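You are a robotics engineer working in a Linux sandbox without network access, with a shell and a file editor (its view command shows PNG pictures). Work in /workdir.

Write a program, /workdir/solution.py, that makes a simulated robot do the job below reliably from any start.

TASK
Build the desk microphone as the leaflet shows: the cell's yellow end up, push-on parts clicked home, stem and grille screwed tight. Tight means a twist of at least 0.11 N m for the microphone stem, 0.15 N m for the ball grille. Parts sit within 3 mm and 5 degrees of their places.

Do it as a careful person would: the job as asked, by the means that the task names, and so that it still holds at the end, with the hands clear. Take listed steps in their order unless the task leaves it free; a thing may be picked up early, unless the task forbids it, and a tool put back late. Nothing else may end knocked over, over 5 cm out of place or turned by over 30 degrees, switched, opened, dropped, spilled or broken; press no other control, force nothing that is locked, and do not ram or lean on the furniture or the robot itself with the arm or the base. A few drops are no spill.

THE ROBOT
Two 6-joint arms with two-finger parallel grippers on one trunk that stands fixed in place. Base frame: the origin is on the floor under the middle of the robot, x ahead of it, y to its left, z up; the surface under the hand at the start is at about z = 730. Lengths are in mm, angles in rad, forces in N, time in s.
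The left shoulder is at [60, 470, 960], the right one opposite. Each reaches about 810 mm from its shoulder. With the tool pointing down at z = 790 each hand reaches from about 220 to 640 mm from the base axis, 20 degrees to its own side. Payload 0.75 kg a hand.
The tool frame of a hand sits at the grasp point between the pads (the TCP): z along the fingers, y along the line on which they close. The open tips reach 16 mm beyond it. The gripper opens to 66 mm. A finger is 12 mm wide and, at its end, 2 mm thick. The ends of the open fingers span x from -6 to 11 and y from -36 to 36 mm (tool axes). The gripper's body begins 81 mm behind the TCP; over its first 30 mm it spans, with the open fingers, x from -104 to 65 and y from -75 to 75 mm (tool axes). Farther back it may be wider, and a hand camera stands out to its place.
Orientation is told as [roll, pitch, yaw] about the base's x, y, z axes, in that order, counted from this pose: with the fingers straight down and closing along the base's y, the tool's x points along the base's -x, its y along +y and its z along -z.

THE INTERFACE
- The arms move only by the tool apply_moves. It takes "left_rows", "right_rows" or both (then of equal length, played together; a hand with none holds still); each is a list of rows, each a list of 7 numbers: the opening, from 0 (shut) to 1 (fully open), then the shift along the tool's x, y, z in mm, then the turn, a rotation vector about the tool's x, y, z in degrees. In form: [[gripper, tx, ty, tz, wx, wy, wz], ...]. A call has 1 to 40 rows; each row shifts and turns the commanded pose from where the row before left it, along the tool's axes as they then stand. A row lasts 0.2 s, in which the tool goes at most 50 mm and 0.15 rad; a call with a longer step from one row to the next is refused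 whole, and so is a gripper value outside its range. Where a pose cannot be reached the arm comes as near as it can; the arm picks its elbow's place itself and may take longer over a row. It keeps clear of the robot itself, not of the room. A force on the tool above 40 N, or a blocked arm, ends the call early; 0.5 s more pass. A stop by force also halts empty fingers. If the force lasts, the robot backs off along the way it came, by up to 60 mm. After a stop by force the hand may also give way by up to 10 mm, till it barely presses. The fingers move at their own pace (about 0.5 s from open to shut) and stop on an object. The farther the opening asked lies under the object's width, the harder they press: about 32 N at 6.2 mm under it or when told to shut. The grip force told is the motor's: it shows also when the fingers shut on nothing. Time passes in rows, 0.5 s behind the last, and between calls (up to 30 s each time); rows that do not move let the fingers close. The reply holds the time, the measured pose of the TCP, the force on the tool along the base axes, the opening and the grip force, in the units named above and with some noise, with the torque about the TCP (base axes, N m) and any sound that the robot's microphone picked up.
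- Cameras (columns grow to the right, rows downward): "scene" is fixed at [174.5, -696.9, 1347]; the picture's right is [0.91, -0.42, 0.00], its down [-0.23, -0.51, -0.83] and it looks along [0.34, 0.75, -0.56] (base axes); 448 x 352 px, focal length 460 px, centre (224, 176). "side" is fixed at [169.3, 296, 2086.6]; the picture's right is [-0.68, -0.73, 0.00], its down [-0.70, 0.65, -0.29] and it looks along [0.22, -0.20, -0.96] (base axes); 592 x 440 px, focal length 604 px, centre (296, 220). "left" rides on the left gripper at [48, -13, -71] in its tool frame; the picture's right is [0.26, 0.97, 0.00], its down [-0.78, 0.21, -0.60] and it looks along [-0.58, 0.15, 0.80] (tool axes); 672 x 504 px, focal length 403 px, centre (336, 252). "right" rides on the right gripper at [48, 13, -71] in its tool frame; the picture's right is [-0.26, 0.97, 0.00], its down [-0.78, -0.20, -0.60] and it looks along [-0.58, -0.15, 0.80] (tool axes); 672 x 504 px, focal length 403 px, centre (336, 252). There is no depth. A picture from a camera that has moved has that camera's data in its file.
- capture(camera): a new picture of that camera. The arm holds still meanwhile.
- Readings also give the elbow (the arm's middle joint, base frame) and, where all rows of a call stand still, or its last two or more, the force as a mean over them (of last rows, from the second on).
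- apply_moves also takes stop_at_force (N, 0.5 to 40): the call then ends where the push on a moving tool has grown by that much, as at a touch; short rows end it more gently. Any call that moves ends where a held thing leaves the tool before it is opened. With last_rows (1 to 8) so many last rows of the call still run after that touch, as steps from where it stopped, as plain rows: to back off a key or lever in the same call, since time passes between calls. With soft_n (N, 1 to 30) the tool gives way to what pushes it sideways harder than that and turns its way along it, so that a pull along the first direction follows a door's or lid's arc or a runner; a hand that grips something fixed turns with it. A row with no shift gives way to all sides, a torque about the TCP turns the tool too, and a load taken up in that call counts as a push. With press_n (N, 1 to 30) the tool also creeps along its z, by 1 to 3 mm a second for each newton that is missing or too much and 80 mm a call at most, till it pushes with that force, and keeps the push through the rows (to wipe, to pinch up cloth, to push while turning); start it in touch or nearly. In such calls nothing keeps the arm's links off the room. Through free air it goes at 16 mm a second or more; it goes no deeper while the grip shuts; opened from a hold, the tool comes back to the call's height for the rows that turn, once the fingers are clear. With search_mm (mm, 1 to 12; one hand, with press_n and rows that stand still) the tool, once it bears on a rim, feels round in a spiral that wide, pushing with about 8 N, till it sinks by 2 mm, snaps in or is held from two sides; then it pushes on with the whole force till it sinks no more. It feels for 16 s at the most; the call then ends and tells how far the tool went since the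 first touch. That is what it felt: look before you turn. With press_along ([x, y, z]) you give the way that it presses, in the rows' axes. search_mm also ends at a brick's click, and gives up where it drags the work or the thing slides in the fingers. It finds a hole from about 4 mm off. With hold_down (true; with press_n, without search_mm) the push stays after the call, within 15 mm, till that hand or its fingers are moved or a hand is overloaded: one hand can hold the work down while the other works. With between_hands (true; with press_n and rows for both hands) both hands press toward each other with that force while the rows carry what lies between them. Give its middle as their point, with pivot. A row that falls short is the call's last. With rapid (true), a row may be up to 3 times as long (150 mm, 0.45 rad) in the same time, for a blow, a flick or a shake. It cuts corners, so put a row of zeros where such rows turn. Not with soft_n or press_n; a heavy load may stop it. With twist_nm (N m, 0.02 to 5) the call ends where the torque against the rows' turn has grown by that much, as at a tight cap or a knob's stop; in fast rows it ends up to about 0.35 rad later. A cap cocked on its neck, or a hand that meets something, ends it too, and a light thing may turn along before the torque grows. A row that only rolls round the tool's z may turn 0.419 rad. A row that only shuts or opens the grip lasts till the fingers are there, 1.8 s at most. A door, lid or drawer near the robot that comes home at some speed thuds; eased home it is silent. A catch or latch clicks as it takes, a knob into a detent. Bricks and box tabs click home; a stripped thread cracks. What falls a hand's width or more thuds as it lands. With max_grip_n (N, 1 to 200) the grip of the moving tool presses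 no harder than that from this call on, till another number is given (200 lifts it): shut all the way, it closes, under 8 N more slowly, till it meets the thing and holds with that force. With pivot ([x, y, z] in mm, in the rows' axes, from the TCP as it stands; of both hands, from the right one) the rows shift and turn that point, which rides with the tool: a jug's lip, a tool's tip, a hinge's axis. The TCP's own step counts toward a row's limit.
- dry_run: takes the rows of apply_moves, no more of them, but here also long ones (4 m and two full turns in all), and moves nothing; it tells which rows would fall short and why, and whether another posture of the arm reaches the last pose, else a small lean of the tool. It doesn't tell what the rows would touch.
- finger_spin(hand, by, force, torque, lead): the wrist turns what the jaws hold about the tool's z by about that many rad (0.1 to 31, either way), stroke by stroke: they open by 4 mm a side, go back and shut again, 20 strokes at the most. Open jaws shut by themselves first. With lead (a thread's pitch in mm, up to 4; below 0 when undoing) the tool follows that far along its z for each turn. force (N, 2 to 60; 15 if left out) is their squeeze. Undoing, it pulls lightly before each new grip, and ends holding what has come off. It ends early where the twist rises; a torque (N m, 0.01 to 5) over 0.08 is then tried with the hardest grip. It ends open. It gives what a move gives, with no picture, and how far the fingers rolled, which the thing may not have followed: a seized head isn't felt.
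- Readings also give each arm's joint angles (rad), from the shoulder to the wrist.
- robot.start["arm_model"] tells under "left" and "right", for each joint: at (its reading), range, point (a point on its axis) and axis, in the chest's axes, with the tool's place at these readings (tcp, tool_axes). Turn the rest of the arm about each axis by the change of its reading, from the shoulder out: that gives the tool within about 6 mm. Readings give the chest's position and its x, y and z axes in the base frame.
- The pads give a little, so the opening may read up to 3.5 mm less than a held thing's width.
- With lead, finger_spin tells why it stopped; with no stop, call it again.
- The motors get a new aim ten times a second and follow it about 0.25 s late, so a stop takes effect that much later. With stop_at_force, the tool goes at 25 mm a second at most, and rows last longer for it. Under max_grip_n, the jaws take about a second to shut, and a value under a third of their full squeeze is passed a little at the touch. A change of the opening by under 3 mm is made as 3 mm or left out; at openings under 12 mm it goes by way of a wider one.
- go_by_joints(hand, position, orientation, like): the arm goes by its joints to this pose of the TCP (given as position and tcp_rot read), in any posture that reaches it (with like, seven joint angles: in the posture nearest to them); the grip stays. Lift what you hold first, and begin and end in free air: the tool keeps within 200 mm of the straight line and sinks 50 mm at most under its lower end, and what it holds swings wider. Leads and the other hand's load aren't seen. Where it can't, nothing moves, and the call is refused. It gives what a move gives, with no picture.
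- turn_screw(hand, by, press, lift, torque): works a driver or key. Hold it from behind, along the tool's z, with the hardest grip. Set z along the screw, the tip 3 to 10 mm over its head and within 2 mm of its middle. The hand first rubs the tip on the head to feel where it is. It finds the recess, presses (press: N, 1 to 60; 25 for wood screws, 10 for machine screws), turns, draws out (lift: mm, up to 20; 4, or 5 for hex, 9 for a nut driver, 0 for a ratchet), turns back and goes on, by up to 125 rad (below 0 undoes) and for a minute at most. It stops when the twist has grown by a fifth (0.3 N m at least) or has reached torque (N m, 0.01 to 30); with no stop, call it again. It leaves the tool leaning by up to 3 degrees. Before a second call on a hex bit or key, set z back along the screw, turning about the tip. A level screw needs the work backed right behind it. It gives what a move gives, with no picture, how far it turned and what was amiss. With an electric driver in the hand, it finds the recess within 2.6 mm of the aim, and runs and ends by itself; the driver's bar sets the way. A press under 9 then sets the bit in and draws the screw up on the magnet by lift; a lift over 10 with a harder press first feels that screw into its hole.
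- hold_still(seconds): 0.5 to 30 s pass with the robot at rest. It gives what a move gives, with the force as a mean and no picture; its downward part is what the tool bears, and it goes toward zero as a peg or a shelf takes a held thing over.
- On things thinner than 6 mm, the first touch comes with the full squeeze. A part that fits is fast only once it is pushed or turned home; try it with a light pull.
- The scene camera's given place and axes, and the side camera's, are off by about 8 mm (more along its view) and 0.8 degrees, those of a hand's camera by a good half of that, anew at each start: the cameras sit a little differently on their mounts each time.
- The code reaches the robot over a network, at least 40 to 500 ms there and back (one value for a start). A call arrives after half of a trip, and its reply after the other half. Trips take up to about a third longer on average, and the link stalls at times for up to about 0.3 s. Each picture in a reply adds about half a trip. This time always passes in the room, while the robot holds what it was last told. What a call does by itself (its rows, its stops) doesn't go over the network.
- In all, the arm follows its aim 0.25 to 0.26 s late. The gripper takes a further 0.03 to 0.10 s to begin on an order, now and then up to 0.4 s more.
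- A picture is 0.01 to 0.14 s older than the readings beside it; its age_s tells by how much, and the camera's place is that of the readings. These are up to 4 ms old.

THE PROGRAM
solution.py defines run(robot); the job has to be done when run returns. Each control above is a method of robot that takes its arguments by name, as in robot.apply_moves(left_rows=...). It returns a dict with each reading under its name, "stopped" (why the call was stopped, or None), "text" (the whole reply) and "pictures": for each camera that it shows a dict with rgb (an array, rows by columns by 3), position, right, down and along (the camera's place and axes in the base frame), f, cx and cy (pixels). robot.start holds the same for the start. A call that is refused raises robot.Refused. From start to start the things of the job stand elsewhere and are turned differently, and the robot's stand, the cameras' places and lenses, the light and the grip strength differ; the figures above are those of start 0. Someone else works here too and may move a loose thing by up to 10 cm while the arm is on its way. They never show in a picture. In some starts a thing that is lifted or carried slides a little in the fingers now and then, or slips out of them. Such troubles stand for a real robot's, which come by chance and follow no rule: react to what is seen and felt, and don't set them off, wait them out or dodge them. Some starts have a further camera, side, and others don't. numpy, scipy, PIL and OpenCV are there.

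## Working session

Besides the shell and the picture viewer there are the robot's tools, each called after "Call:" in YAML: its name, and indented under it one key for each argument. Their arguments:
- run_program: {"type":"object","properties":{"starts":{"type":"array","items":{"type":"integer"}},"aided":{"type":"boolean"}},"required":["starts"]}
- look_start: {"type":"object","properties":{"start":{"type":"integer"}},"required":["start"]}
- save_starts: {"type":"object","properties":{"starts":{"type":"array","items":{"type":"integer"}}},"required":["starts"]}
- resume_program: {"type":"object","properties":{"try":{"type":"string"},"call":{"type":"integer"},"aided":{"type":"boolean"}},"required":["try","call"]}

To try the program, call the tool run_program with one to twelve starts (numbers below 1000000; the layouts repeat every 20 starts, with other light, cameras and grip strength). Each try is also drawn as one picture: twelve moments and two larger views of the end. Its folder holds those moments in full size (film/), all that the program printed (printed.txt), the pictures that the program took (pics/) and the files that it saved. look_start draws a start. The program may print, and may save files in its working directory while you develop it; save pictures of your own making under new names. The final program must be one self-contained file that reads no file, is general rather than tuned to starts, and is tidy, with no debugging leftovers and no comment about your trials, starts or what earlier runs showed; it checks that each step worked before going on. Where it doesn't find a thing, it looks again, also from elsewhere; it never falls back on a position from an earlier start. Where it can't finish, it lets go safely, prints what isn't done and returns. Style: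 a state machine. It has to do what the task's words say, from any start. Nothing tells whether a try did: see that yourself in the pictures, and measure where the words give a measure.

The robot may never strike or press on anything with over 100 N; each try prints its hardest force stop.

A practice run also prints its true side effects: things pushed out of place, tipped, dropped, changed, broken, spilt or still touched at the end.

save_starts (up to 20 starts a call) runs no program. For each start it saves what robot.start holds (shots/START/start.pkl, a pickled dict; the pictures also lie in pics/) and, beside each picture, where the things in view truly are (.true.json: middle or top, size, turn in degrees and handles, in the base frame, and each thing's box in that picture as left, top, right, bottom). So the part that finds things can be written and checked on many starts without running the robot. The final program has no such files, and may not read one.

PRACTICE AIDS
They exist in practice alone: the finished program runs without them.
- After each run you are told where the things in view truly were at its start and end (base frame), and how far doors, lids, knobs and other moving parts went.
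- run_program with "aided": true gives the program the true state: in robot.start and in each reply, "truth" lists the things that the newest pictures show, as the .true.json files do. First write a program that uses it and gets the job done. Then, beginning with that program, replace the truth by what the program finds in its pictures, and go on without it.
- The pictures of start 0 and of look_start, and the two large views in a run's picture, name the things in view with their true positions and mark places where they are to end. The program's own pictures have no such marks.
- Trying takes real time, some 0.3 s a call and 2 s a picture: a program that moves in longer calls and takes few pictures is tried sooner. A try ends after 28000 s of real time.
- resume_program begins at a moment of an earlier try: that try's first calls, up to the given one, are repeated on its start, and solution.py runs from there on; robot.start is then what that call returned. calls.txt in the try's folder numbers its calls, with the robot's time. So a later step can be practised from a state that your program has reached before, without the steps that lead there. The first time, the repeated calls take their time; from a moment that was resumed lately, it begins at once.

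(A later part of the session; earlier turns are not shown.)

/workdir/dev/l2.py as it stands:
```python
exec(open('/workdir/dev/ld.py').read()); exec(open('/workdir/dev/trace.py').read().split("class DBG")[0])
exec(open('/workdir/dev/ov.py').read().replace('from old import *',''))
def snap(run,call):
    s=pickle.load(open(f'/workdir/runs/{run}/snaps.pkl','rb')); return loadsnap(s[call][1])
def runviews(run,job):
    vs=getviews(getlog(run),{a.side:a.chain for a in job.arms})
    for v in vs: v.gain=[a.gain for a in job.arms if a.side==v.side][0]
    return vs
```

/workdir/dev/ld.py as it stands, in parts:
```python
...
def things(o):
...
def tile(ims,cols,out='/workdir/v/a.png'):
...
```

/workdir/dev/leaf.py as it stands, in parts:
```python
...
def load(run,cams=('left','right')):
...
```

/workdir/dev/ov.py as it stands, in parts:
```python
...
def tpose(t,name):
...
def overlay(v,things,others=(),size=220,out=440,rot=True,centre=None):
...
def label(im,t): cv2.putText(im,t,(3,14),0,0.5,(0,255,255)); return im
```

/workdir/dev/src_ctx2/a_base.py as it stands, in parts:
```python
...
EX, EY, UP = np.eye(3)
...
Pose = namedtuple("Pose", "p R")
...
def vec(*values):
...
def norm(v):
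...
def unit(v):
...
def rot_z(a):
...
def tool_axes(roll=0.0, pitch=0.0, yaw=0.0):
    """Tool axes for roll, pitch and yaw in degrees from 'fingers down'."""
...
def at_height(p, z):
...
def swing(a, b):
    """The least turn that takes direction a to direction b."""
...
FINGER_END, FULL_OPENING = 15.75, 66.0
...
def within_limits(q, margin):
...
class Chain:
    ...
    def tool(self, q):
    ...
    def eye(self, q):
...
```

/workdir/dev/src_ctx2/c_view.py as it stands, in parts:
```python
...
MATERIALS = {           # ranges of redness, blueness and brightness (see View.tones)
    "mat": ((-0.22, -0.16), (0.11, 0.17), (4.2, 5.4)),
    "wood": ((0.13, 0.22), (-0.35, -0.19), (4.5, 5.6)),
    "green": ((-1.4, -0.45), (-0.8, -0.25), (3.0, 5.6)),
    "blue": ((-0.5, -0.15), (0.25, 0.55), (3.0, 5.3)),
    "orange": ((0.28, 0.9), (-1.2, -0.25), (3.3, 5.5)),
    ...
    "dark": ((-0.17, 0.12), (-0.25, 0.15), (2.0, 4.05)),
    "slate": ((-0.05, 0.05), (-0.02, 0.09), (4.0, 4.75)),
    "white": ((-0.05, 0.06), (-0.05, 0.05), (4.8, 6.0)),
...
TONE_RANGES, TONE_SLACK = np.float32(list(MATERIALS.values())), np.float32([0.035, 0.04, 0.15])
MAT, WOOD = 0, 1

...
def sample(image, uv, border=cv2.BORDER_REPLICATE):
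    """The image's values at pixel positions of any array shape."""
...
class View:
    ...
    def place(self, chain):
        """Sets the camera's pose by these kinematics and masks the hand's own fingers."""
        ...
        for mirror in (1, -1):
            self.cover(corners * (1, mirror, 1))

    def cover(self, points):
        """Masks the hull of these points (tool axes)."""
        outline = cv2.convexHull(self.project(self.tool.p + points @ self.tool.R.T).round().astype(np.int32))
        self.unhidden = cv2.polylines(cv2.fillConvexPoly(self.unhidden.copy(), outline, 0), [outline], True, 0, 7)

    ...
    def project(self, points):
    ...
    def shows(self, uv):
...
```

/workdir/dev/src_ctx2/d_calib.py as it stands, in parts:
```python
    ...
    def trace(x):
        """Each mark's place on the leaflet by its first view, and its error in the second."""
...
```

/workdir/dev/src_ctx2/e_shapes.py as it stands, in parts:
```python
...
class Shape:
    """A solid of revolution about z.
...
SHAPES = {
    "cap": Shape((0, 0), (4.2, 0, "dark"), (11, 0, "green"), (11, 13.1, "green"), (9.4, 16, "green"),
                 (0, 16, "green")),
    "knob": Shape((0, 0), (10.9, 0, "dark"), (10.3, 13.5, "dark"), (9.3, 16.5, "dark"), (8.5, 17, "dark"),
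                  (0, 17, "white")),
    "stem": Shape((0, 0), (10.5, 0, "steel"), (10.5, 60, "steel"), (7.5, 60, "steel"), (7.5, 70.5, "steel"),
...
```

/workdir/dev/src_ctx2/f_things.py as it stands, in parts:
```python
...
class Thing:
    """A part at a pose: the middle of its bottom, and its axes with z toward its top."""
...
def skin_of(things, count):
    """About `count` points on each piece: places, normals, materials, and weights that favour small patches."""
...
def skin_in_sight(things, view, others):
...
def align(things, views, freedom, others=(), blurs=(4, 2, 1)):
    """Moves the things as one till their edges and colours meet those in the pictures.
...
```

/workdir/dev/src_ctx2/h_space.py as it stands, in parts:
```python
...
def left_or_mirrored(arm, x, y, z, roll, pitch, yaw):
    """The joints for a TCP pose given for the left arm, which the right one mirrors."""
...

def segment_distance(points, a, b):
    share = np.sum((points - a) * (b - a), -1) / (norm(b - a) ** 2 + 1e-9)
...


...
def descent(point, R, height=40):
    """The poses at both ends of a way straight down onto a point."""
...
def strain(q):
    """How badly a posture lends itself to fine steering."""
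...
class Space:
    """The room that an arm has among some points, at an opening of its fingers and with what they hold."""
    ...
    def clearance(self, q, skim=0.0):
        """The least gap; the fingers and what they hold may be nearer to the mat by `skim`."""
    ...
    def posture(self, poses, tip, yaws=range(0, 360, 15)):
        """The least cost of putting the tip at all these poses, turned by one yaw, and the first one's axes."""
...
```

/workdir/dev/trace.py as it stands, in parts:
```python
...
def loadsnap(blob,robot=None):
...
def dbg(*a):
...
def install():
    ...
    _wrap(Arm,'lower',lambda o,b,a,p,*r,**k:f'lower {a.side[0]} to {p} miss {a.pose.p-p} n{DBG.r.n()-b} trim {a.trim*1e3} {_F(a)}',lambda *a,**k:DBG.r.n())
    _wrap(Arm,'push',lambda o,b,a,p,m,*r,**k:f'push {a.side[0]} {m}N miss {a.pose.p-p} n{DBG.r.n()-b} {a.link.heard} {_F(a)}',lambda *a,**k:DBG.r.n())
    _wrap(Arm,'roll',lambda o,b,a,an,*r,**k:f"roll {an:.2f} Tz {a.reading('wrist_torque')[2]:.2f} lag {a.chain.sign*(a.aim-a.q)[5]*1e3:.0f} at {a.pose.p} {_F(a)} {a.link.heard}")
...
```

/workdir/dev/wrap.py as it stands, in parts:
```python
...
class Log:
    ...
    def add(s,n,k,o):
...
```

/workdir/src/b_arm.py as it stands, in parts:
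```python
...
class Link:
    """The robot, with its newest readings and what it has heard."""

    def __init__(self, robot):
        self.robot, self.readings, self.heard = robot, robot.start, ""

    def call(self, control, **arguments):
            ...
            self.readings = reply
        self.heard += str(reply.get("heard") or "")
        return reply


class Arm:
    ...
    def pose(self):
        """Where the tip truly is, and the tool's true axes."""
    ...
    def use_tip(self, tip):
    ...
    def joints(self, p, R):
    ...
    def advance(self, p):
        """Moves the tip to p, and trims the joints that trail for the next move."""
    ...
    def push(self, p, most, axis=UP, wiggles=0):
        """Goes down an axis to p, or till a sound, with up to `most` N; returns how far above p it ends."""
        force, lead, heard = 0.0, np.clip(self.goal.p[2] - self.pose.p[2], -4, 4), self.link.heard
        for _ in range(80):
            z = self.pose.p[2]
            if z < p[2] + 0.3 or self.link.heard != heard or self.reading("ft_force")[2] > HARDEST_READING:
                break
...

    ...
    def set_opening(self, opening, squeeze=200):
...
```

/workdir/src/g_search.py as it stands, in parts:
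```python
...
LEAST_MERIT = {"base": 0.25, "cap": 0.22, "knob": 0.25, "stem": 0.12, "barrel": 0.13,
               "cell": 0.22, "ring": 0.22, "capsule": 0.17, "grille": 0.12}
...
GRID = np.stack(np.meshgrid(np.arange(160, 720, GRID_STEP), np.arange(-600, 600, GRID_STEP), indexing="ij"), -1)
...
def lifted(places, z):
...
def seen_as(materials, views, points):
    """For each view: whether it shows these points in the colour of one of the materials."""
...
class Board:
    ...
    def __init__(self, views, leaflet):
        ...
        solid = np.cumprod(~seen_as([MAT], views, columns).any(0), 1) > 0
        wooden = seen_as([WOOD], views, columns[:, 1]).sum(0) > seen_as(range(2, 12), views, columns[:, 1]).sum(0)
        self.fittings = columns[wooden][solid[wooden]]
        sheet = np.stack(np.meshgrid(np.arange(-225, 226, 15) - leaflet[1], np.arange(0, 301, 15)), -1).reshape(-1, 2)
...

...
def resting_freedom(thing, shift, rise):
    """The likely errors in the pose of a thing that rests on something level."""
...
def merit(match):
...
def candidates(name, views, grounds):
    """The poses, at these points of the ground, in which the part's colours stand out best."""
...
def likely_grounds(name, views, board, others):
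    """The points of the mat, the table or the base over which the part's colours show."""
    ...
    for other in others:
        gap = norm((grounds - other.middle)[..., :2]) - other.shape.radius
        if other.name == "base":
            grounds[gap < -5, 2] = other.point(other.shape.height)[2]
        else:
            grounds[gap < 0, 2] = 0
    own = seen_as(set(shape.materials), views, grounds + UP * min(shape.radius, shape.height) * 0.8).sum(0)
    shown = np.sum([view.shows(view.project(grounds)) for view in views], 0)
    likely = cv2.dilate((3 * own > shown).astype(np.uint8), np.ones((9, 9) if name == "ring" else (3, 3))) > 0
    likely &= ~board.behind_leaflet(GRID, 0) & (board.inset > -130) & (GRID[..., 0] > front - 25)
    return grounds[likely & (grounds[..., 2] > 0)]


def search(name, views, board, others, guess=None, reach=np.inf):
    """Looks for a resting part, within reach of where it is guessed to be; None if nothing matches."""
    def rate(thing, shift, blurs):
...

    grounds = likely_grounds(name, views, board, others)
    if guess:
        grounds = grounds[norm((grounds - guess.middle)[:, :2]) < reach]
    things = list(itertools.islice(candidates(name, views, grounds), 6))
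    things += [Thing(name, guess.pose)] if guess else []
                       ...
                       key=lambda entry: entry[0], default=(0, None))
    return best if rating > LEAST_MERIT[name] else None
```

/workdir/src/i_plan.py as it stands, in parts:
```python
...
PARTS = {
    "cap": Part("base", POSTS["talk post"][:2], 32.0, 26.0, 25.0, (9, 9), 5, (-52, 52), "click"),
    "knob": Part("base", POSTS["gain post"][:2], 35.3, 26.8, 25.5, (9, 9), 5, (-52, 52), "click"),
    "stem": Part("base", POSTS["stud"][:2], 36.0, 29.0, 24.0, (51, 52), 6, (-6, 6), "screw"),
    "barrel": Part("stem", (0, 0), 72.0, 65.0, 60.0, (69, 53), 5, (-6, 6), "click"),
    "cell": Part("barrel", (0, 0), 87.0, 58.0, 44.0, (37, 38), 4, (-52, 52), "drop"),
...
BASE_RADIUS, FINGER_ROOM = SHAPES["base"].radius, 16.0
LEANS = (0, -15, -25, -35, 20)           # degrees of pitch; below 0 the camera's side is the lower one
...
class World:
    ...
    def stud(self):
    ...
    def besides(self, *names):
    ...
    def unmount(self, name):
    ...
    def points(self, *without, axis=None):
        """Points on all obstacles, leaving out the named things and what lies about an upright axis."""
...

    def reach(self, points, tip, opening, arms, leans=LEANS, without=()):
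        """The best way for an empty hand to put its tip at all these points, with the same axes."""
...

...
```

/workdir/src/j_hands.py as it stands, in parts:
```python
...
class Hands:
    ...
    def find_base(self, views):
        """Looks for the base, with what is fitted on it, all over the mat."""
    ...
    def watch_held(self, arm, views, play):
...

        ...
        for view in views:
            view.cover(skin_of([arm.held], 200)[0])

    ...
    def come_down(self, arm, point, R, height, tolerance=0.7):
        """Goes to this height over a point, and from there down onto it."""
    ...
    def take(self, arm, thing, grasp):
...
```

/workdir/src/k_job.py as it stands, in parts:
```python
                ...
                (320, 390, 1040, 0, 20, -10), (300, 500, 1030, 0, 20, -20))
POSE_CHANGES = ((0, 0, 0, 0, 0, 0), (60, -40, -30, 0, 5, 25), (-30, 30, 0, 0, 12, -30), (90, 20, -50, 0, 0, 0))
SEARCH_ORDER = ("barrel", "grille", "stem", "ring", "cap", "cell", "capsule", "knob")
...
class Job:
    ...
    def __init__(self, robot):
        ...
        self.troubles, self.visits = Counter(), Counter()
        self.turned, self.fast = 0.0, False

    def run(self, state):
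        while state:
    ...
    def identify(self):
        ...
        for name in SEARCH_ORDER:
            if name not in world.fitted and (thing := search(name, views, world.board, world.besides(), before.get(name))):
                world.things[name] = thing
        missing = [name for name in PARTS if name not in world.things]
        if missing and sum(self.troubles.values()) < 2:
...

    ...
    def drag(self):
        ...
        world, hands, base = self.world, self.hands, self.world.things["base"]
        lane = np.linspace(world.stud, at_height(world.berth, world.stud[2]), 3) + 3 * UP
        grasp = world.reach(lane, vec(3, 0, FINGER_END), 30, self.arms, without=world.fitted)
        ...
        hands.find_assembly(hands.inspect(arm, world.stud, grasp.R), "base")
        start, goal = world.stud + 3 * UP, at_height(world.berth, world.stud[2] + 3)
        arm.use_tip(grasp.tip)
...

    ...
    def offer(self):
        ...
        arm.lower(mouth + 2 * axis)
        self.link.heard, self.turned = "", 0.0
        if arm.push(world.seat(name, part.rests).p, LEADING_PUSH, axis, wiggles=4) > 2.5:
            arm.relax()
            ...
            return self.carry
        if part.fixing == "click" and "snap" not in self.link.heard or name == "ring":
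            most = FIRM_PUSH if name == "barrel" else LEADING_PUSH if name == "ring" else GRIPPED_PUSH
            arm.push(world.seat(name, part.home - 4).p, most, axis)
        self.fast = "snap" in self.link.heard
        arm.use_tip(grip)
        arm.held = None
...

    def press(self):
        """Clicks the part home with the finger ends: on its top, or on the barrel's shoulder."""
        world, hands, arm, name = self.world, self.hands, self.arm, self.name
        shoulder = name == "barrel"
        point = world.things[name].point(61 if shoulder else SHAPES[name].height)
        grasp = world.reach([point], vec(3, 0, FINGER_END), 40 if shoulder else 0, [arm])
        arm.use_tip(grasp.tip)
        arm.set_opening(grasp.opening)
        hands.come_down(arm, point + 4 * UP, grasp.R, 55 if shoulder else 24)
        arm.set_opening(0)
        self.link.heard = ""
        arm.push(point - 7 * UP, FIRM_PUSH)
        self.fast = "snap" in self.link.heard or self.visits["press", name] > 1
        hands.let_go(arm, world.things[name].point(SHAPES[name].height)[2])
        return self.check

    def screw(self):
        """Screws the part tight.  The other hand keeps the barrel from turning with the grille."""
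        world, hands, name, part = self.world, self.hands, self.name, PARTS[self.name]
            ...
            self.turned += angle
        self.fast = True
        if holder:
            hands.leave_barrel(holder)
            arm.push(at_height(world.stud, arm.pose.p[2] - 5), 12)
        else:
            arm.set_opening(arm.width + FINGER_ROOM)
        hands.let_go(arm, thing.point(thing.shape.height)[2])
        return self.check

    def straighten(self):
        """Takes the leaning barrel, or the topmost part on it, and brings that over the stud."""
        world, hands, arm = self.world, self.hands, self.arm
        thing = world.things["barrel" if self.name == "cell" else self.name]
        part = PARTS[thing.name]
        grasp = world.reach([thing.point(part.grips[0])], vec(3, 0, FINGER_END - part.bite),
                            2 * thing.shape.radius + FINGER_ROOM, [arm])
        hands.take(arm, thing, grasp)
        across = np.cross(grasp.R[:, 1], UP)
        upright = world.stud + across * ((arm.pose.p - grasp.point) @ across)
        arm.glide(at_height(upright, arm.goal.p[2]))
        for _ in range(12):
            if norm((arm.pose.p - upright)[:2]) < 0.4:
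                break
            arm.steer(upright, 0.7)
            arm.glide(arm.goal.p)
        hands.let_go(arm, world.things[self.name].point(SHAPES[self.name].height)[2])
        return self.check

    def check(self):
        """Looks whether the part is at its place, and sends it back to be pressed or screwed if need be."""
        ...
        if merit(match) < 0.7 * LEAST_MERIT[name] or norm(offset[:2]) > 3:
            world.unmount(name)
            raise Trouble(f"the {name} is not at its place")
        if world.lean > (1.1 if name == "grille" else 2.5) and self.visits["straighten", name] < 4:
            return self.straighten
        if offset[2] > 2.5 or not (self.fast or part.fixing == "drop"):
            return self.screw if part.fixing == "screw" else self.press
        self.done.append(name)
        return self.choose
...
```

```bash
cd /workdir && grep "berth\|search" runs/034_start12/dbg.txt | head -24 | cut -c1-170| sed 's/  */ /g'; cat > dev/t.py <<'EOF'
exec(open('/workdir/dev/l2.py').read())
job=snap('034_start12',130); W=job.world
print(W.stud,W.berth,W.board.leaflet)
lane=np.linspace(W.stud, at_height(W.berth, W.stud[2]), 3) + 3 * UP
tip=vec(3,0,FINGER_END)
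for arm in W.arms:
  S=Space(arm.chain,W.points(*W.fitted,axis=lane[0]),30)
  for lean in (0,-15,-25,-35,-45,-55,20,35,45):
    out=[]
    for pts in (lane[:1],lane[2:],lane):
        poses=[pose for point in pts for pose in descent(point, tool_axes(pitch=lean), 25)]
        c,R=S.posture(poses,tip); out.append(f'{c:.1f}')
    best=min((max(strain(arm.chain.joints(p-rot_z(y)@R@tip,rot_z(y)@R)) for p,R in descent(lane[0],tool_axes(pitch=lean),25)),y) for y in np.radians(range(0,360,15)))
    R=rot_z(best[1])@tool_axes(pitch=lean); q=arm.chain.joints(lane[0]-R@tip,R)
    print(arm.side,lean,out,'strain only %.1f'%best[0],q,None if q is None else S.clearance(q,35))
EOF
python dev/t.py
```

```text
 60 search barrel [523.8 153.7 753.5] ax [0.947 0.322 0.004] e0.47 c0.80 n818 m0.36 true [521. 152. 756.] tilt 90 yaw -161.0 (18.8s)
 60 search grille [ 555.9 -189.7 767.1] ax [0. 0. 1.] e0.37 c0.77 n644 m0.27 true [ 552. -191. 768.] tilt 0 yaw 124.0 (16.3s)
 60 search stem [562.5 370.7 747.2] ax [ 0.994 -0.107 -0. ] e0.32 c0.87 n466 m0.26 true [560. 368. 750.] tilt 90 yaw -7.0 (15.8s)
 60 search ring [ 566.3 -309.5 744.6] ax [0. 0. 1.] e0.62 c0.88 n418 m0.51 true [ 562. -311. 745.] tilt 0 yaw -43.0 (2.1s)
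 60 search cap [438.9 128.5 745.8] ax [0. 0. 1.] e0.59 c0.91 n441 m0.51 true [436. 127. 748.] tilt 0 yaw -21.0 (5.4s)
 60 search cell [ 489.2 -331.7 764.4] ax [0. 0. 1.] e0.53 c0.78 n430 m0.39 true [ 485. -333. 765.] tilt 0 yaw -21.0 (17.8s)
 60 search capsule [ 394.1 -318.4 754.5] ax [0. 0. 1.] e0.43 c0.69 n491 m0.28 true [ 390. -319. 753.] tilt 0 yaw 180.0 (12.8s)
 60 search knob [421.1 -3.8 746.9] ax [0. 0. 1.] e0.51 c0.83 n458 m0.40 true [418. -5. 748.] tilt 0 yaw -123.0 (9.5s)
 60 berth [406. 80.1 763.1] from [548.4 1.6 763.1] 
 65 search cap [437.6 128.6 747.8] ax [0. 0. 1.] e0.72 c0.97 n187 m0.60 true [436. 127. 748.] tilt 0 yaw -21.0 
 100 search knob [421.5 -2.3 747.5] ax [0. 0. 1.] e0.57 c0.85 n186 m0.42 true [418. -5. 748.] tilt 0 yaw -123.0 
 153 search barrel [532.1 134.9 750.2] ax [0.947 0.322 0.004] e0.41 c0.86 n249 m0.32 true [527. 133. 756.] tilt 90 yaw -71.0 (4.5s)
 153 search grille [ 555.1 -189.2 769.2] ax [0. 0. 1.] e0.42 c0.95 n54 m0.26 true [ 552. -191. 768.] tilt 0 yaw 124.0 (4.0s)
 153 search stem [561.4 367.8 748.4] ax [ 0.995 -0.098 0.005] e0.40 c0.93 n284 m0.34 true [560. 366. 750.] tilt 90 yaw -96.0 (4.5s)
 153 search ring [ 567.5 -310. 742.8] ax [0. 0. 1.] e0.76 c0.88 n101 m0.52 true [ 562. -311. 745.] tilt 0 yaw -43.0 
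 153 search cap [463.5 241.4 743.6] ax [0. 0. 1.] e0.53 c0.93 n131 m0.40 true [460. 239. 748.] tilt 0 yaw -51.0 
 153 search cell [ 490.4 -332.1 761.5] ax [0. 0. 1.] e0.63 c0.73 n161 m0.39 true [ 485. -333. 765.] tilt 0 yaw -21.0 (4.3s)
 153 search capsule [ 393.9 -319.2 754.9] ax [0. 0. 1.] e0.37 c0.61 n91 m0.17 true [ 390. -319. 753.] tilt 0 yaw 180.0 (3.1s)
 153 search knob [353.6 239.7 746.8] ax [-0. 0. 1.] e0.53 c0.82 n167 m0.37 true [352. 238. 748.] tilt 0 yaw 23.0 (2.6s)
 159 search barrel [530.2 136.5 754.1] ax [ 0.948 0.318 -0.016] e0.47 c0.91 n334 m0.39 true [527. 133. 756.] tilt 90 yaw -71.0 
 211 search barrel [412.7 337.7 754.7] ax [-0.49 -0.872 0.007] e0.32 c0.86 n336 m0.26 true [412. 336. 756.] tilt 90 yaw 150.0 (3.0s)
 211 search grille [477. 1.7 786.7] ax [0. 0. 1.] e0.22 c0.97 n74 m0.15 true [ 552. -191. 768.] tilt 0 yaw 124.0 (2.2s)
 211 search stem [559.7 368.1 750.3] ax [ 0.994 -0.106 -0.001] e0.43 c0.91 n114 m0.31 true [560. 366. 750.] tilt 90 yaw -96.0 (2.3s)
 211 search ring [ 568.3 -309.5 741.6] ax [0. 0. 1.] e0.73 c0.90 n69 m0.46 true [ 562. -311. 745.] tilt 0 yaw -43.0 
[548.4   1.6 763.1] [406.   80.1 763.1] [650.5   5.4]
left 0 ['inf', '0.0', 'inf'] strain only inf None None
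left -15 ['inf', '0.0', 'inf'] strain only inf None None
left -25 ['inf', '0.1', 'inf'] strain only inf None None
left -35 ['0.5', '0.2', 'inf'] strain only 0.5 [ 0.7  1.   1.   0.3  0.6 -0.5] 43.22275757808791
left -45 ['0.5', '0.3', '0.8'] strain only 0.5 [ 0.6  1.   1.1  0.9  0.6 -1.3] 31.536416281285938
left -55 ['1.2', '0.8', '1.3'] strain only 0.6 [ 0.6  1.   1.2  1.4  0.5 -1.8] 14.53914159284409
left 20 ['inf', '0.1', 'inf'] strain only inf None None
left 35 ['0.7', '0.1', 'inf'] strain only 0.7 [0.7 1.  1.  0.4 0.5 2.6] 18.931861863287494
left 45 ['0.6', '0.1', '0.7'] strain only 0.5 [0.6 1.  1.1 0.9 0.6 1.8] -1.1756518986177582
right 0 ['inf', 'inf', 'inf'] strain only inf None None
right -15 ['inf', 'inf', 'inf'] strain only inf None None
right -25 ['inf', '0.5', 'inf'] strain only inf None None
right -35 ['inf', '0.2', 'inf'] strain only inf [ 0.9  1.3  0.4 -0.6  1.1  1.1] 48.36718158629651
right -45 ['0.7', '0.3', '0.8'] strain only 0.7 [ 0.7  1.   1.1  0.7  0.4 -1. ] 31.536416281285824
right -55 ['1.8', '1.0', '2.1'] strain only 1.3 [ 0.7  1.   1.3  1.6  0.4 -1.8] 14.53914159284409
right 20 ['inf', 'inf', 'inf'] strain only inf None None
right 35 ['inf', '0.3', 'inf'] strain only inf None None
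right 45 ['0.8', '0.3', '1.0'] strain only 0.8 [0.7 1.  1.1 0.8 0.4 2.1] 26.58666881298018
```

```bash
cd /workdir && grep "search knob\|align x[12] base" runs/034_start19/dbg.txt | head -24 | cut -c1-170| sed 's/  */ /g'; cat > dev/t.py <<'EOF'
exec(open('/workdir/dev/l2.py').read())
job=snap('034_start19',105); W=job.world
vs=[v for v in runviews('034_start19',job) if v.i<105]
ims=[]
k=Thing('knob',tpose(dict(centre=[377,343,741],tilt=90,yaw=0),'knob'))
for v in vs:
    uv=v.project(k.middle)
    if v.shows(uv[None])[0]: ims.append(label(overlay(v,[k],size=70,out=280),str(v.i)))
tile(ims[:12],4)
g=likely_grounds('knob',vs,W.board,W.besides('knob')); print(len(g), np.min(norm((g-k.middle)[:,:2])), g[np.argmin(norm((g-k.middle)[:,:2]))])
EOF
python dev/t.py
```

```text
 60 align x1 base [420.3 -47.5 753.3] ax [0. 0. 1.] moved [0.3 0.5 1.3] e0.56 c0.98 n2139 m0.54 true [423. -50. 758.] tilt 0 yaw -90.0 
 60 align x1 base [420.3 -47.5 753.3] ax [0. 0. 1.] moved [ 0. -0. 0.] e0.53 c0.98 n2144 m0.51 true [423. -50. 758.] tilt 0 yaw -90.0 
 60 search knob NONE 0.10802777467310577 true [375. 342. 741.] tilt 90 yaw 2.0 (12.0s)
 81 align x1 base [420.2 -47.6 753.1] ax [0. 0. 1.] moved [0.2 0.4 1.1] e0.65 c0.98 n331 m0.59 true [423. -50. 758.] tilt 0 yaw -90.0 
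 81 align x1 base [420.2 -47.5 753.2] ax [0. 0. 1.] moved [0. 0.1 0.1] e0.61 c0.98 n330 m0.55 true [423. -50. 758.] tilt 0 yaw -90.0 
 81 align x1 base [420.1 -47.6 753.3] ax [0. 0. 1.] moved [-0.2 -0.1 0. ] e0.65 c0.98 n330 m0.59 true [423. -50. 758.] tilt 0 yaw -90.0 
 81 align x1 base [420.2 -47.5 753.2] ax [0. 0. 1.] moved [ 0. 0.1 -0.1] e0.61 c0.98 n331 m0.55 true [423. -50. 758.] tilt 0 yaw -90.0 
 81 search knob NONE 0.0788712523252543 true [375. 342. 741.] tilt 90 yaw 2.0 
 105 align x1 base [420.2 -47.6 753. ] ax [0. 0. 1.] moved [0.2 0.4 1. ] e0.58 c0.98 n577 m0.54 true [423. -50. 758.] tilt 0 yaw -90.0 
 105 align x1 base [420.2 -47.5 753.2] ax [0. 0. 1.] moved [-0. 0. 0.1] e0.57 c0.98 n575 m0.53 true [423. -50. 758.] tilt 0 yaw -90.0 
 105 align x1 base [420.1 -47.5 753. ] ax [0. 0. 1.] moved [-0. -0. -0.1] e0.58 c0.98 n576 m0.54 true [423. -50. 758.] tilt 0 yaw -90.0 
 105 align x1 base [420.2 -47.5 753.2] ax [0. 0. 1.] moved [ 0. -0. 0.1] e0.57 c0.98 n574 m0.53 true [423. -50. 758.] tilt 0 yaw -90.0 
 105 search knob NONE 0.04277273638520731 true [375. 342. 741.] tilt 90 yaw 2.0 
 148 align x1 base [420. -47.5 753.5] ax [0. 0. 1.] moved [-0.2 0.1 0.3] e0.54 c0.98 n584 m0.51 true [423. -50. 758.] tilt 0 yaw -90.0 
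 174 align x1 base [279.6 28.7 752.8] ax [0. 0. 1.] moved [-1.1 -1.3 -0.7] e0.54 c0.98 n597 m0.51 true [283. 26. 758.] tilt 0 yaw -53.0 
 195 align x1 base [280.2 28.4 752.2] ax [0. 0. 1.] moved [ 0.6 -0.3 -0.6] e0.54 c0.99 n279 m0.48 true [283. 26. 758.] tilt 0 yaw -53.0 
 224 align x2 base [280.1 28.6 752.5] ax [0. 0. 1.] moved [-0.1 0.1 0.2] e0.59 c0.98 n635 m0.55 true [283. 26. 758.] tilt 0 yaw -53.0 
 251 align x2 base [280.1 28.7 753.8] ax [0. 0. 1.] moved [-7.9 4.7 1.8] e0.51 c0.95 n211 m0.42 true [283. 26. 758.] tilt 0 yaw -53.0 
 251 align x2 base [279.9 28.7 754. ] ax [0. 0. 1.] moved [-0.1 0. 0.1] e0.55 c0.98 n196 m0.46 true [283. 26. 758.] tilt 0 yaw -53.0 
 251 align x2 base [280.1 28.7 753.9] ax [0. 0. 1.] moved [-0. 0.1 1.4] e0.59 c0.98 n181 m0.49 true [283. 26. 758.] tilt 0 yaw -53.0 
 251 align x2 base [279.9 28.7 754. ] ax [0. 0. 1.] moved [-0.2 -0. 0.1] e0.59 c0.98 n182 m0.50 true [283. 26. 758.] tilt 0 yaw -53.0 
 251 search knob NONE 0.12309807772374078 true [375. 342. 741.] tilt 90 yaw 2.0 
 256 align x2 base [279.5 28.3 753.2] ax [0. 0. 1.] moved [-0.4 -0.3 -0.8] e0.24 c0.61 n638 m0.14 true [283. 26. 758.] tilt 0 yaw -53.0 
 284 align x2 base [280. 28.6 752.8] ax [0. 0. 1.] moved [0. 0.6 0.8] e0.61 c0.98 n828 m0.58 true [283. 26. 758.] tilt 0 yaw -53.0 
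3498 1.4142135623730951 [376. 344. 730.]
```

View /workdir/v/a.png

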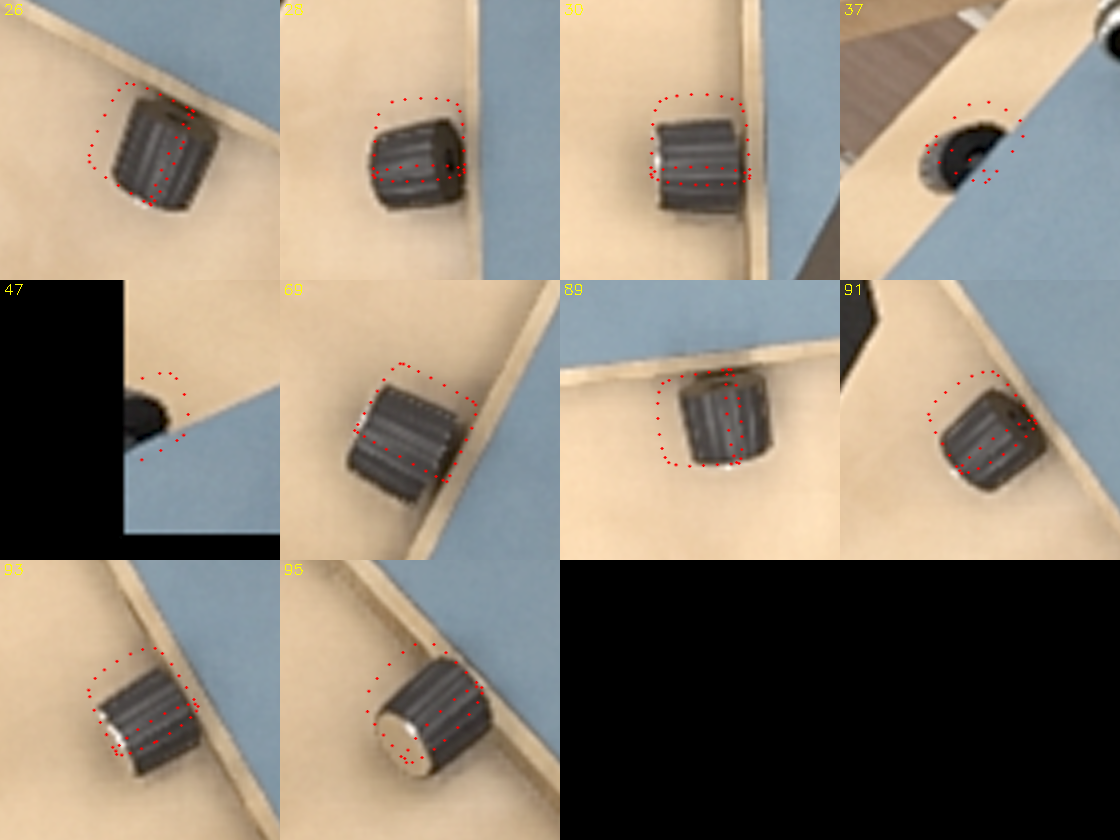

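```bash
cd /workdir && cat > dev/t.py <<'EOF'
exec(open('/workdir/dev/l2.py').read())
job=snap('034_start19',105); W=job.world
allv=runviews('034_start19',job)
for lo,hi in ((0,60),(60,81),(81,105)):
  vs=[v for v in allv if lo<v.i<=hi]
  k=Thing('knob',tpose(dict(centre=[373,343,741],tilt=90,yaw=92),'knob'))
  m=align([k],vs,resting_freedom(k,3,2)); print('true start',k.middle,k.pose.R[:,2],m,merit(m))
  g=likely_grounds('knob',vs,W.board,W.besides('knob'))
  for c in itertools.islice(candidates('knob',vs,g),8):
    p=c.middle; m=align([c],vs,resting_freedom(c,3,2),(),(3,1.5)); print('  ',p,c.pose.R[:,2],'%.2f %.2f %d'%m)
  for v in vs:
    pts,mat,w=skin_in_sight([k],v,[])
    if len(pts)>20: print('   view',v.i,[(list(MATERIALS)[m],np.median(sample(v.tones,v.project(pts[mat==m])),0).round(2).tolist(),round(float(w[mat==m].sum()),1)) for m in set(mat)])
EOF
python dev/t.py
```

```text
true start [370.5 343.5 740.3] [-0.  1.  0.] Match(edges=np.float64(0.5374656756264887), colour=np.float64(0.5507209751495867), count=142) 0.24436682663165168
   [ 188.  -100.   740.9] [-0.5  0.9  0. ] 0.05 0.94 59
   [188.  -80.  740.9] [-0.7 -0.7 -0. ] 0.12 0.99 60
   [492.  196.  748.5] [0. 0. 1.] 0.21 0.64 414
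   [500.  204.  748.5] [0. 0. 1.] 0.16 0.62 404
   [188.  -96.  740.9] [-0.7 -0.7  0. ] 0.06 0.98 68
   [512.  240.  748.5] [0. 0. 1.] 0.13 0.54 394
   [188.  -96.  740.9] [-1.   0.2 -0. ] 0.14 0.97 73
   [540.   56.  748.5] [0. 0. 1.] 0.11 0.54 671
   view 26 [('dark', [0.15000000596046448, -0.1599999964237213, 4.019999980926514], 3.5)]
   view 28 [('dark', [0.14000000059604645, -0.15000000596046448, 4.099999904632568], 3.8)]
   view 30 [('white', [0.10000000149011612, -0.07000000029802322, 4.880000114440918], 0.4), ('dark', [0.10000000149011612, -0.05999999865889549, 4.230000019073486], 3.0)]
   view 37 [('dark', [0.05999999865889549, -0.03999999910593033, 4.710000038146973], 3.8)]
   view 47 [('dark', [0.03999999910593033, 0.009999999776482582, 4.170000076293945], 1.3)]
true start [370.8 343.9 740.5] [-0.  1.  0.] Match(edges=np.float64(0.5159523895589901), colour=np.float64(0.6948862363236148), count=34) 0.1904681137421243
   [ 700.  -256.   750.9] [-0.9  0.5  0. ] 0.00 0.89 22
   [ 524.  -252.   748.5] [0. 0. 1.] 0.09 0.69 88
   [708.  176.  750.9] [-0.9 -0.5 -0. ] 0.24 0.89 20
   [ 560.  -252.   748.5] [0. 0. 1.] 0.07 0.67 69
   [500.  196.  748.5] [0. 0. 1.] 0.19 0.67 56
   [ 528.  -256.   748.5] [0. 0. 1.] 0.10 0.68 86
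   [508.  232.  748.5] [0. 0. 1.] 0.10 0.70 46
   [ 528.  -240.   748.5] [0. 0. 1.] 0.15 0.65 87
   view 69 [('dark', [0.10000000149011612, -0.05000000074505806, 4.159999847412109], 3.0)]
true start [370.8 343.6 740.2] [-0.  1. -0.] Match(edges=np.float64(0.5021438310972006), colour=np.float64(0.4797596212083217), count=146) 0.199844413597137
   [ 556.  -252.   748.5] [0. 0. 1.] 0.11 0.70 57
   [ 188.  -196.   740.9] [-0.7 -0.7 -0. ] 0.05 0.99 53
   [ 568.  -252.   748.5] [0. 0. 1.] 0.08 0.68 62
   [ 544.  -252.   748.5] [0. 0. 1.] 0.08 0.69 57
   [ 188.  -200.   740.9] [-0.7  0.7  0. ] 0.03 0.98 62
   [ 540.  -212.   748.5] [0. 0. 1.] -0.02 0.67 37
   [ 540.  -240.   748.5] [0. 0. 1.] 0.22 0.62 40
   [ 540.  -172.   748.5] [0. 0. 1.] -0.03 0.65 37
   view 89 [('dark', [0.1599999964237213, -0.1599999964237213, 4.199999809265137], 3.4)]
   view 91 [('dark', [0.14000000059604645, -0.14000000059604645, 4.110000133514404], 3.7)]
   view 93 [('white', [0.10000000149011612, -0.09000000357627869, 5.079999923706055], 0.8), ('dark', [0.10999999940395355, -0.07000000029802322, 4.159999847412109], 3.1)]
   view 95 [('white', [0.1899999976158142, -0.27000001072883606, 4.920000076293945], 2.1), ('dark', [0.10000000149011612, -0.07000000029802322, 4.130000114440918], 3.0)]
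```

```bash
cd /workdir && cat > dev/t.py <<'EOF'
exec(open('/workdir/dev/l2.py').read())
job=snap('034_start19',105); W=job.world
allv=runviews('034_start19',job)
ims=[]
def cov(vs,t):
    n=np.sum([v.shows(v.project(lifted(GRID,750.)))&(norm(lifted(GRID,750.)-v.eye.p)<650) for v in vs],0)
    im=cv2.applyColorMap((np.clip(n,0,4)*60).astype(np.uint8),cv2.COLORMAP_VIRIDIS); im[np.abs(W.board.inset)<5]=(0,0,255)
    im=np.ascontiguousarray(cv2.resize(im[::-1,::-1],None,fx=1.5,fy=1.5,interpolation=0)); ims.append(label(im,f'{t} {len(vs)} views'))
cov([v for v in allv if v.i<=60],'first')
for lo,hi in ((60,81),(81,105),(224,251),(256,284)): cov([v for v in allv if lo<v.i<=hi],str(hi))
tile(ims,2)
EOF
python dev/t.py
```

```text
(no output)
```

View /workdir/v/a.png

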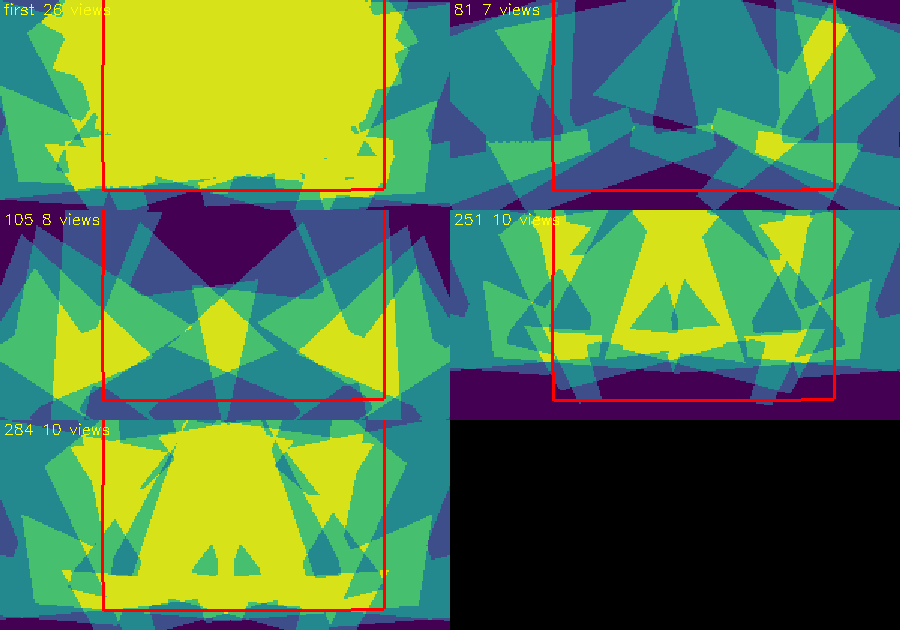

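```bash
cd /workdir && cat > dev/t.py <<'EOF'
exec(open('/workdir/dev/l2.py').read())
job=snap('034_start19',105); W=job.world
v0=runviews('034_start19',job)[0]
G=lifted(GRID[::4,::4],755.); G=G[(G[...,0]>210)&(G[...,0]<660)&(np.abs(G[...,1])<520)]
Gt=lifted(GRID[::4,::4],900.); Gt=Gt[(Gt[...,0]>270)&(Gt[...,0]<420)&(np.abs(Gt[...,1])<100)]
def cov(ch):
    n=0; nt=0; k=0
    for arm in W.arms:
        for pose in SURVEY_POSES:
            q=left_or_mirrored(arm,*np.add(pose,ch))
            if not within_limits(q,0.15) or q[2]<0.6: continue
            v=copy.copy(v0); v.q=q; v.width=66; v.place(arm.chain); k+=1
            n=n+(v.shows(v.project(G))&(norm(G-v.eye.p)<600)); nt=nt+v.shows(v.project(Gt))
    return (np.mean(np.minimum(n,3)),np.mean(n<2),np.mean(n<1),k) if k else (0,1,1,0)
print(cov(np.zeros(6)))
rs=np.random.default_rng(1); R=[]
for i in range(500):
    ch=np.round(rs.uniform(-1,1,6)*[50,50,30,15,12,25]/5)*5
    if norm(ch[:3])>35: R.append((cov(ch),ch))
for c,ch in sorted(R,key=lambda r:-r[0][0])[:14]: print(np.round(c,2).tolist(),ch)
EOF
python dev/t.py
```

```text
(np.float64(2.8755580357142856), np.float64(0.0), np.float64(0.0), 10)
[2.91, 0.0, 0.0, 10.0] [10. 35. 15. -5. -0. -5.]
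[2.89, 0.0, 0.0, 10.0] [-25.  20.  30.  -5.   0.   5.]
[2.87, 0.01, 0.0, 10.0] [-10.  40. -10.  -0.  -0. -10.]
[2.85, 0.0, 0.0, 10.0] [-20.  35.   5.  -5.   0.  -0.]
[2.84, 0.01, 0.0, 10.0] [-35. -10.   0.  -0.   0.  -0.]
[2.84, 0.01, 0.0, 10.0] [-30. -25.  -0.   0.  -0.   0.]
[2.83, 0.01, 0.0, 10.0] [-35.   0.   5.  -0.   0.  20.]
[2.83, 0.01, 0.0, 10.0] [-30.  30. -10.   5.  -5. -15.]
[2.83, 0.0, 0.0, 10.0] [  5.  40.  20. -10.  -5.  -5.]
[2.83, 0.0, 0.0, 10.0] [-30.  50.   5.  10.  -5. -15.]
[2.82, 0.01, 0.0, 10.0] [-35.  25.  10.  10.  -5. -20.]
[2.82, 0.03, 0.0, 10.0] [ 15.  45.  15.  -0.  -5. -15.]
[2.82, 0.01, 0.0, 10.0] [-25.  45.  -5. -10.  -0.  10.]
[2.81, 0.0, 0.0, 10.0] [-35.  40. -20.  10.  -5.  -5.]
```

```bash
cd /workdir && cat > dev/ed.py <<'EOF'
def sub(f,a,b):
    f='/workdir/src/'+[x for x in __import__('os').listdir('/workdir/src') if x.startswith(f)][0] if len(f)==1 else f
    s=open(f).read(); assert s.count(a)==1,(f,a,s.count(a)); open(f,'w').write(s.replace(a,b))
def between(f,a,b,new):
    f='/workdir/src/'+[x for x in __import__('os').listdir('/workdir/src') if x.startswith(f)][0] if len(f)==1 else f
    s=open(f).read(); assert s.count(a)==1,(f,a,s.count(a)); i=s.index(a); j=s.index(b,i+1) if b else len(s); open(f,'w').write(s[:i]+new+s[j:])
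EOF
python - <<'EOF'
exec(open('/workdir/dev/ed.py').read())
sub('b','''    """The robot, with its newest readings and what it has heard."""

    def __init__(self, robot):
        self.robot, self.readings, self.heard = robot, robot.start, ""
''','''    """The robot and its newest readings; `clicks` counts the fits heard to snap in and not to pop out."""

    def __init__(self, robot):
        self.robot, self.readings, self.clicks = robot, robot.start, 0
''')
sub('b','''        self.heard += str(reply.get("heard") or "")
''','''        heard = str(reply.get("heard") or "")
        self.clicks += heard.count("snap") - heard.count("pop")
''')
sub('b','or till a sound,','or till a click,')
sub('b','force, lead, heard = 0.0, np.clip(self.goal.p[2] - self.pose.p[2], -4, 4), self.link.heard','force, lead, clicks = 0.0, np.clip(self.goal.p[2] - self.pose.p[2], -4, 4), self.link.clicks')
sub('b','self.link.heard != heard','self.link.clicks > clicks')

sub('c','''    "slate": (''','''    "knurl": ((-0.15, 0.15), (-0.2, 0.15), (2.0, 4.25)),
    "slate": (''')
sub('e','''    "knob": Shape((0, 0), (10.9, 0, "dark"), (10.3, 13.5, "dark"), (9.3, 16.5, "dark"), (8.5, 17, "dark"),
                  (0, 17, "white")),''','''    "knob": Shape((0, 0), (10.9, 0, "dark"), (10.3, 13.5, "knurl"), (9.3, 16.5, "knurl"), (8.5, 17, "knurl"),
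                  (0, 17, "steel")),''')
sub('g','''        wooden = seen_as([WOOD], views, columns[:, 1]).sum(0) > seen_as(range(2, 12), views, columns[:, 1]).sum(0)
''','''        votes = [seen_as(materials, views, columns[:, 1]).sum(0) for materials in ([WOOD], PART_MATERIALS)]
        wooden = votes[0] > votes[1]
''')
sub('c','MAT, WOOD = 0, 1','MAT, WOOD, *PART_MATERIALS = range(len(MATERIALS))')
sub('c','''    def cover(self, points):
        """Masks the hull of these points (tool axes)."""
        outline = cv2.convexHull(self.project(self.tool.p + points @ self.tool.R.T).round().astype(np.int32))
''','''    def cover(self, points):
        """Masks the hull of these points."""
        outline = cv2.convexHull(self.project(points).round().astype(np.int32))
''')
sub('c','self.cover(corners * (1, mirror, 1))','self.cover(self.tool.p + corners * (1, mirror, 1) @ self.tool.R.T)')
sub('j','view.cover(skin_of([arm.held], 200)[0])','view.cover(view.tool.p + skin_of([arm.held], 200)[0] @ view.tool.R.T)')
sub('g','''        gap = norm((grounds - other.middle)[..., :2]) - other.shape.radius
        if other.name == "base":
            grounds[gap < -5, 2] = other.point(other.shape.height)[2]
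        else:
            grounds[gap < 0, 2] = 0
''','''        if other.name == "base":
            grounds[norm(GRID - other.pose.p[:2]) < other.shape.radius - 5, 2] = other.point(other.shape.height)[2]
''')
sub('g','''    return grounds[likely & (grounds[..., 2] > 0)]''','''    return grounds[likely]''')
sub('g','front - 25)','front - 5)')
sub('g','''    grounds = likely_grounds(name, views, board, others)
''','''    unexplained = [copy.copy(view) for view in views]
    for view, other in itertools.product(unexplained, others):
        if other.name != "base" and (other.middle - view.eye.p) @ view.eye.R[:, 2] > other.shape.height:
            view.cover(skin_of([other], 100)[0])
    grounds = likely_grounds(name, unexplained, board, others)
''')
sub('g','islice(candidates(name, views, grounds), 6)','islice(candidates(name, unexplained, grounds), 6)')
sub('g','''def search(name, views, board, others, guess=None, reach=np.inf):
    """Looks for a resting part, within reach of where it is guessed to be; None if nothing matches."""''','''def search(name, views, board, others, guess=None, reach=np.inf, rigour=1.0):
    """Looks for a resting part, within reach of where it is guessed to be; None if nothing matches."""''')
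sub('g','rating > LEAST_MERIT[name]','rating > rigour * LEAST_MERIT[name]')
sub('h','''def segment_distance''','''def segment_distance''')
sub('i','def reach(self, points, tip, opening, arms, leans=LEANS, without=()):','def reach(self, points, tip, opening, arms, leans=(*LEANS, -45), without=()):')

sub('k','((0, 0, 0, 0, 0, 0), (60, -40, -30, 0, 5, 25), (-30, 30, 0, 0, 12, -30), (90, 20, -50, 0, 0, 0))','((0, 0, 0, 0, 0, 0), (10, 35, 15, -5, 0, -5), (-35, 0, 5, 0, 0, 20), (-30, 30, -10, 5, -5, -15))')
sub('k','''            if name not in world.fitted and (thing := search(name, views, world.board, world.besides(), before.get(name))):
                world.things[name] = thing
''','''            if name not in world.fitted:
                known = before.get(name)
                thing = search(name, views, world.board, world.besides(), known, rigour=1.5 if known else 1) or known
                if thing:
                    world.things[name] = thing
''')
sub('k','''        lane = np.linspace(world.stud, at_height(world.berth, world.stud[2]), 3) + 3 * UP''','''        lane = np.linspace(world.stud, at_height(world.berth, world.stud[2]), 3) + 4 * UP''')
sub('k','start, goal = world.stud + 3 * UP, at_height(world.berth, world.stud[2] + 3)','start, goal = world.stud + 4 * UP, at_height(world.berth, world.stud[2] + 4)')
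sub('k','''        self.turned, self.fast = 0.0, False

''','''        self.turned, self.tight, self.clicks_due = 0.0, False, 0

''')
sub('k','''        self.link.heard, self.turned = "", 0.0
''','''        self.turned, self.tight, clicks = 0.0, False, self.link.clicks
''')
sub('k','''part.fixing == "click" and "snap" not in self.link.heard or name == "ring"''','''part.fixing == "click" and self.link.clicks == clicks or name == "ring"''')
sub('k','''        self.fast = "snap" in self.link.heard
        arm.use_tip(grip)''','''        self.clicks_due = max(self.clicks_due, clicks) + (part.fixing == "click")
        arm.use_tip(grip)''')
between('k','    def press(self):','    def screw(self):','''    def press(self):
        """Clicks the part, and what is under it, home with the finger ends: on its top, or on its shoulder."""
        world, hands, arm, name = self.world, self.hands, self.arm, self.name
        shoulder = {"barrel": 61, "ring": 11}.get(name)
        point = world.things[name].point(shoulder or SHAPES[name].height)
        grasp = world.reach([point], vec(3, 0, FINGER_END), 40 if shoulder else 0, [arm])
        arm.use_tip(grasp.tip)
        arm.set_opening(grasp.opening)
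        hands.come_down(arm, point + 4 * UP, grasp.R, 55 if shoulder else 24)
        arm.set_opening(0)
        clicks = self.link.clicks
        arm.push(point - 7 * UP, FIRM_PUSH)
        if self.link.clicks == clicks and self.visits["press", name] > 1:
            self.clicks_due = clicks
        hands.let_go(arm, world.things[name].point(SHAPES[name].height)[2])
        return self.check

''')
sub('k','''        self.fast = True
        if holder:
            hands.leave_barrel(holder)
            arm.push(at_height(world.stud, arm.pose.p[2] - 5), 12)
        else:
            arm.set_opening(arm.width + FINGER_ROOM)
        hands.let_go(arm, thing.point(thing.shape.height)[2])
''','''        self.tight = True
        arm.set_opening(arm.width + FINGER_ROOM)
        hands.let_go(arm, thing.point(thing.shape.height)[2])
        if holder:
            hands.leave_barrel(holder)
''')
between('k','    def straighten(self):','    def check(self):','''    def straighten(self):
        """Takes the leaning barrel by its top, its ring or its grille, and swings it upright about its foot."""
        world, hands, arm = self.world, self.hands, self.arm
        thing = world.things[{"cell": "barrel", "capsule": "ring"}.get(self.name, self.name)]
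        part, foot = PARTS[thing.name], world.things["barrel"].point(2)
        grasp = world.reach([thing.point(part.grips[0])], vec(3, 0, FINGER_END - part.bite),
                            2 * thing.shape.radius + FINGER_ROOM, [arm])
        hands.take(arm, thing, grasp)
        (p, R), closing = arm.pose, grasp.R[:, 1]
        upright = swing(unit(grasp.point + closing * ((p - grasp.point) @ closing) - foot), UP)
        arm.goal = Pose(arm.goal.p, upright @ R)
        for _ in range(4):
            arm.advance(foot + upright @ (p - foot) - UP)
        hands.let_go(arm, world.things[self.name].point(SHAPES[self.name].height)[2])
        return self.check

''')
sub('k','''            world.unmount(name)
''','''            world.unmount(name)
            self.clicks_due -= part.fixing == "click"
''')
sub('k','(1.1 if name == "grille" else 2.5)','(1.1 if name == "grille" else 3)')
sub('k','''        if offset[2] > 2.5 or not (self.fast or part.fixing == "drop"):
            return self.screw if part.fixing == "screw" else self.press
''','''        if part.fixing == "screw" and not self.tight:
            return self.screw
        if part.fixing != "screw" and offset[2] > 2.5 or self.link.clicks < self.clicks_due and name != "stem":
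            return self.press
''')
f='/workdir/dev/trace.py'
s=open(f).read().replace('{a.link.heard}','clicks {a.link.clicks}'); open(f,'w').write(s)
EOF
cat > dev/stest.py <<'EOF'
exec(open('/workdir/dev/l2.py').read())
import sys,re
from multiprocessing import Pool
def one(run):
    S=pickle.load(open(f'/workdir/runs/{run}/snaps.pkl','rb')); out=[]
    calls=[int(l.split()[0]) for l in open(f'/workdir/runs/{run}/dbg.txt') if '== identify' in l][:NMAX]
    job=loadsnap(S[min(k for k in S if k>=60)][1]); W=job.world
    allv=runviews(run,job)
    for c in calls:
        vs=[v for v in allv if v.i<=c][-(26 if c==60 else 10):]
        T=vs[-1].truth; W.things={}; W.fitted=['base']; job.hands.find_base(vs); s=f'{run} {c}:'
        for n in SEARCH_ORDER:
            t=time.process_time(); th=search(n,vs,W.board,W.besides())
            if th: W.things[n]=th
            m=merit(align([Thing(n,th.pose)],vs,resting_freedom(th,.5,.5),W.besides(n),(1,))) if th else 0
            e=norm(th.middle-T[n]['centre']) if th and n in T else -1
            s+=f' {n[:4]} {m:.2f}'+('' if 0<=e<9 else f' !!{e:.0f}')
        out.append(s)
    return '\n'.join(out)
NMAX=int(sys.argv[1])
with Pool(2) as p:
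    for r in p.imap(one,sys.argv[2:]): print(r,flush=True)
EOF
time python dev/stest.py 3 034_start19 034_start12; 
```

```text
034_start19 60: barr 0.34 gril 0.28 stem 0.32 ring 0.58 cap 0.56 cell 0.44 caps 0.26 knob 0.27 !!355
034_start19 81: barr 0.30 gril 0.25 stem 0.25 ring 0.59 cap 0.38 cell 0.35 caps 0.15 !!748 knob 0.00 !!-1
034_start19 105: barr 0.25 gril 0.21 stem 0.25 ring 0.54 cap 0.53 cell 0.41 caps 0.30 knob 0.00 !!-1
034_start12 60: barr 0.36 gril 0.27 stem 0.27 ring 0.50 cap 0.50 cell 0.39 caps 0.28 knob 0.44
034_start12 153: barr 0.32 gril 0.26 stem 0.34 ring 0.52 cap 0.40 cell 0.39 caps 0.17 knob 0.29
034_start12 211: barr 0.21 gril 0.00 !!-1 stem 0.31 ring 0.46 cap 0.47 cell 0.41 caps 0.24 knob 0.41
real	4m23.394s
user	8m33.047s
sys	0m2.836s
```

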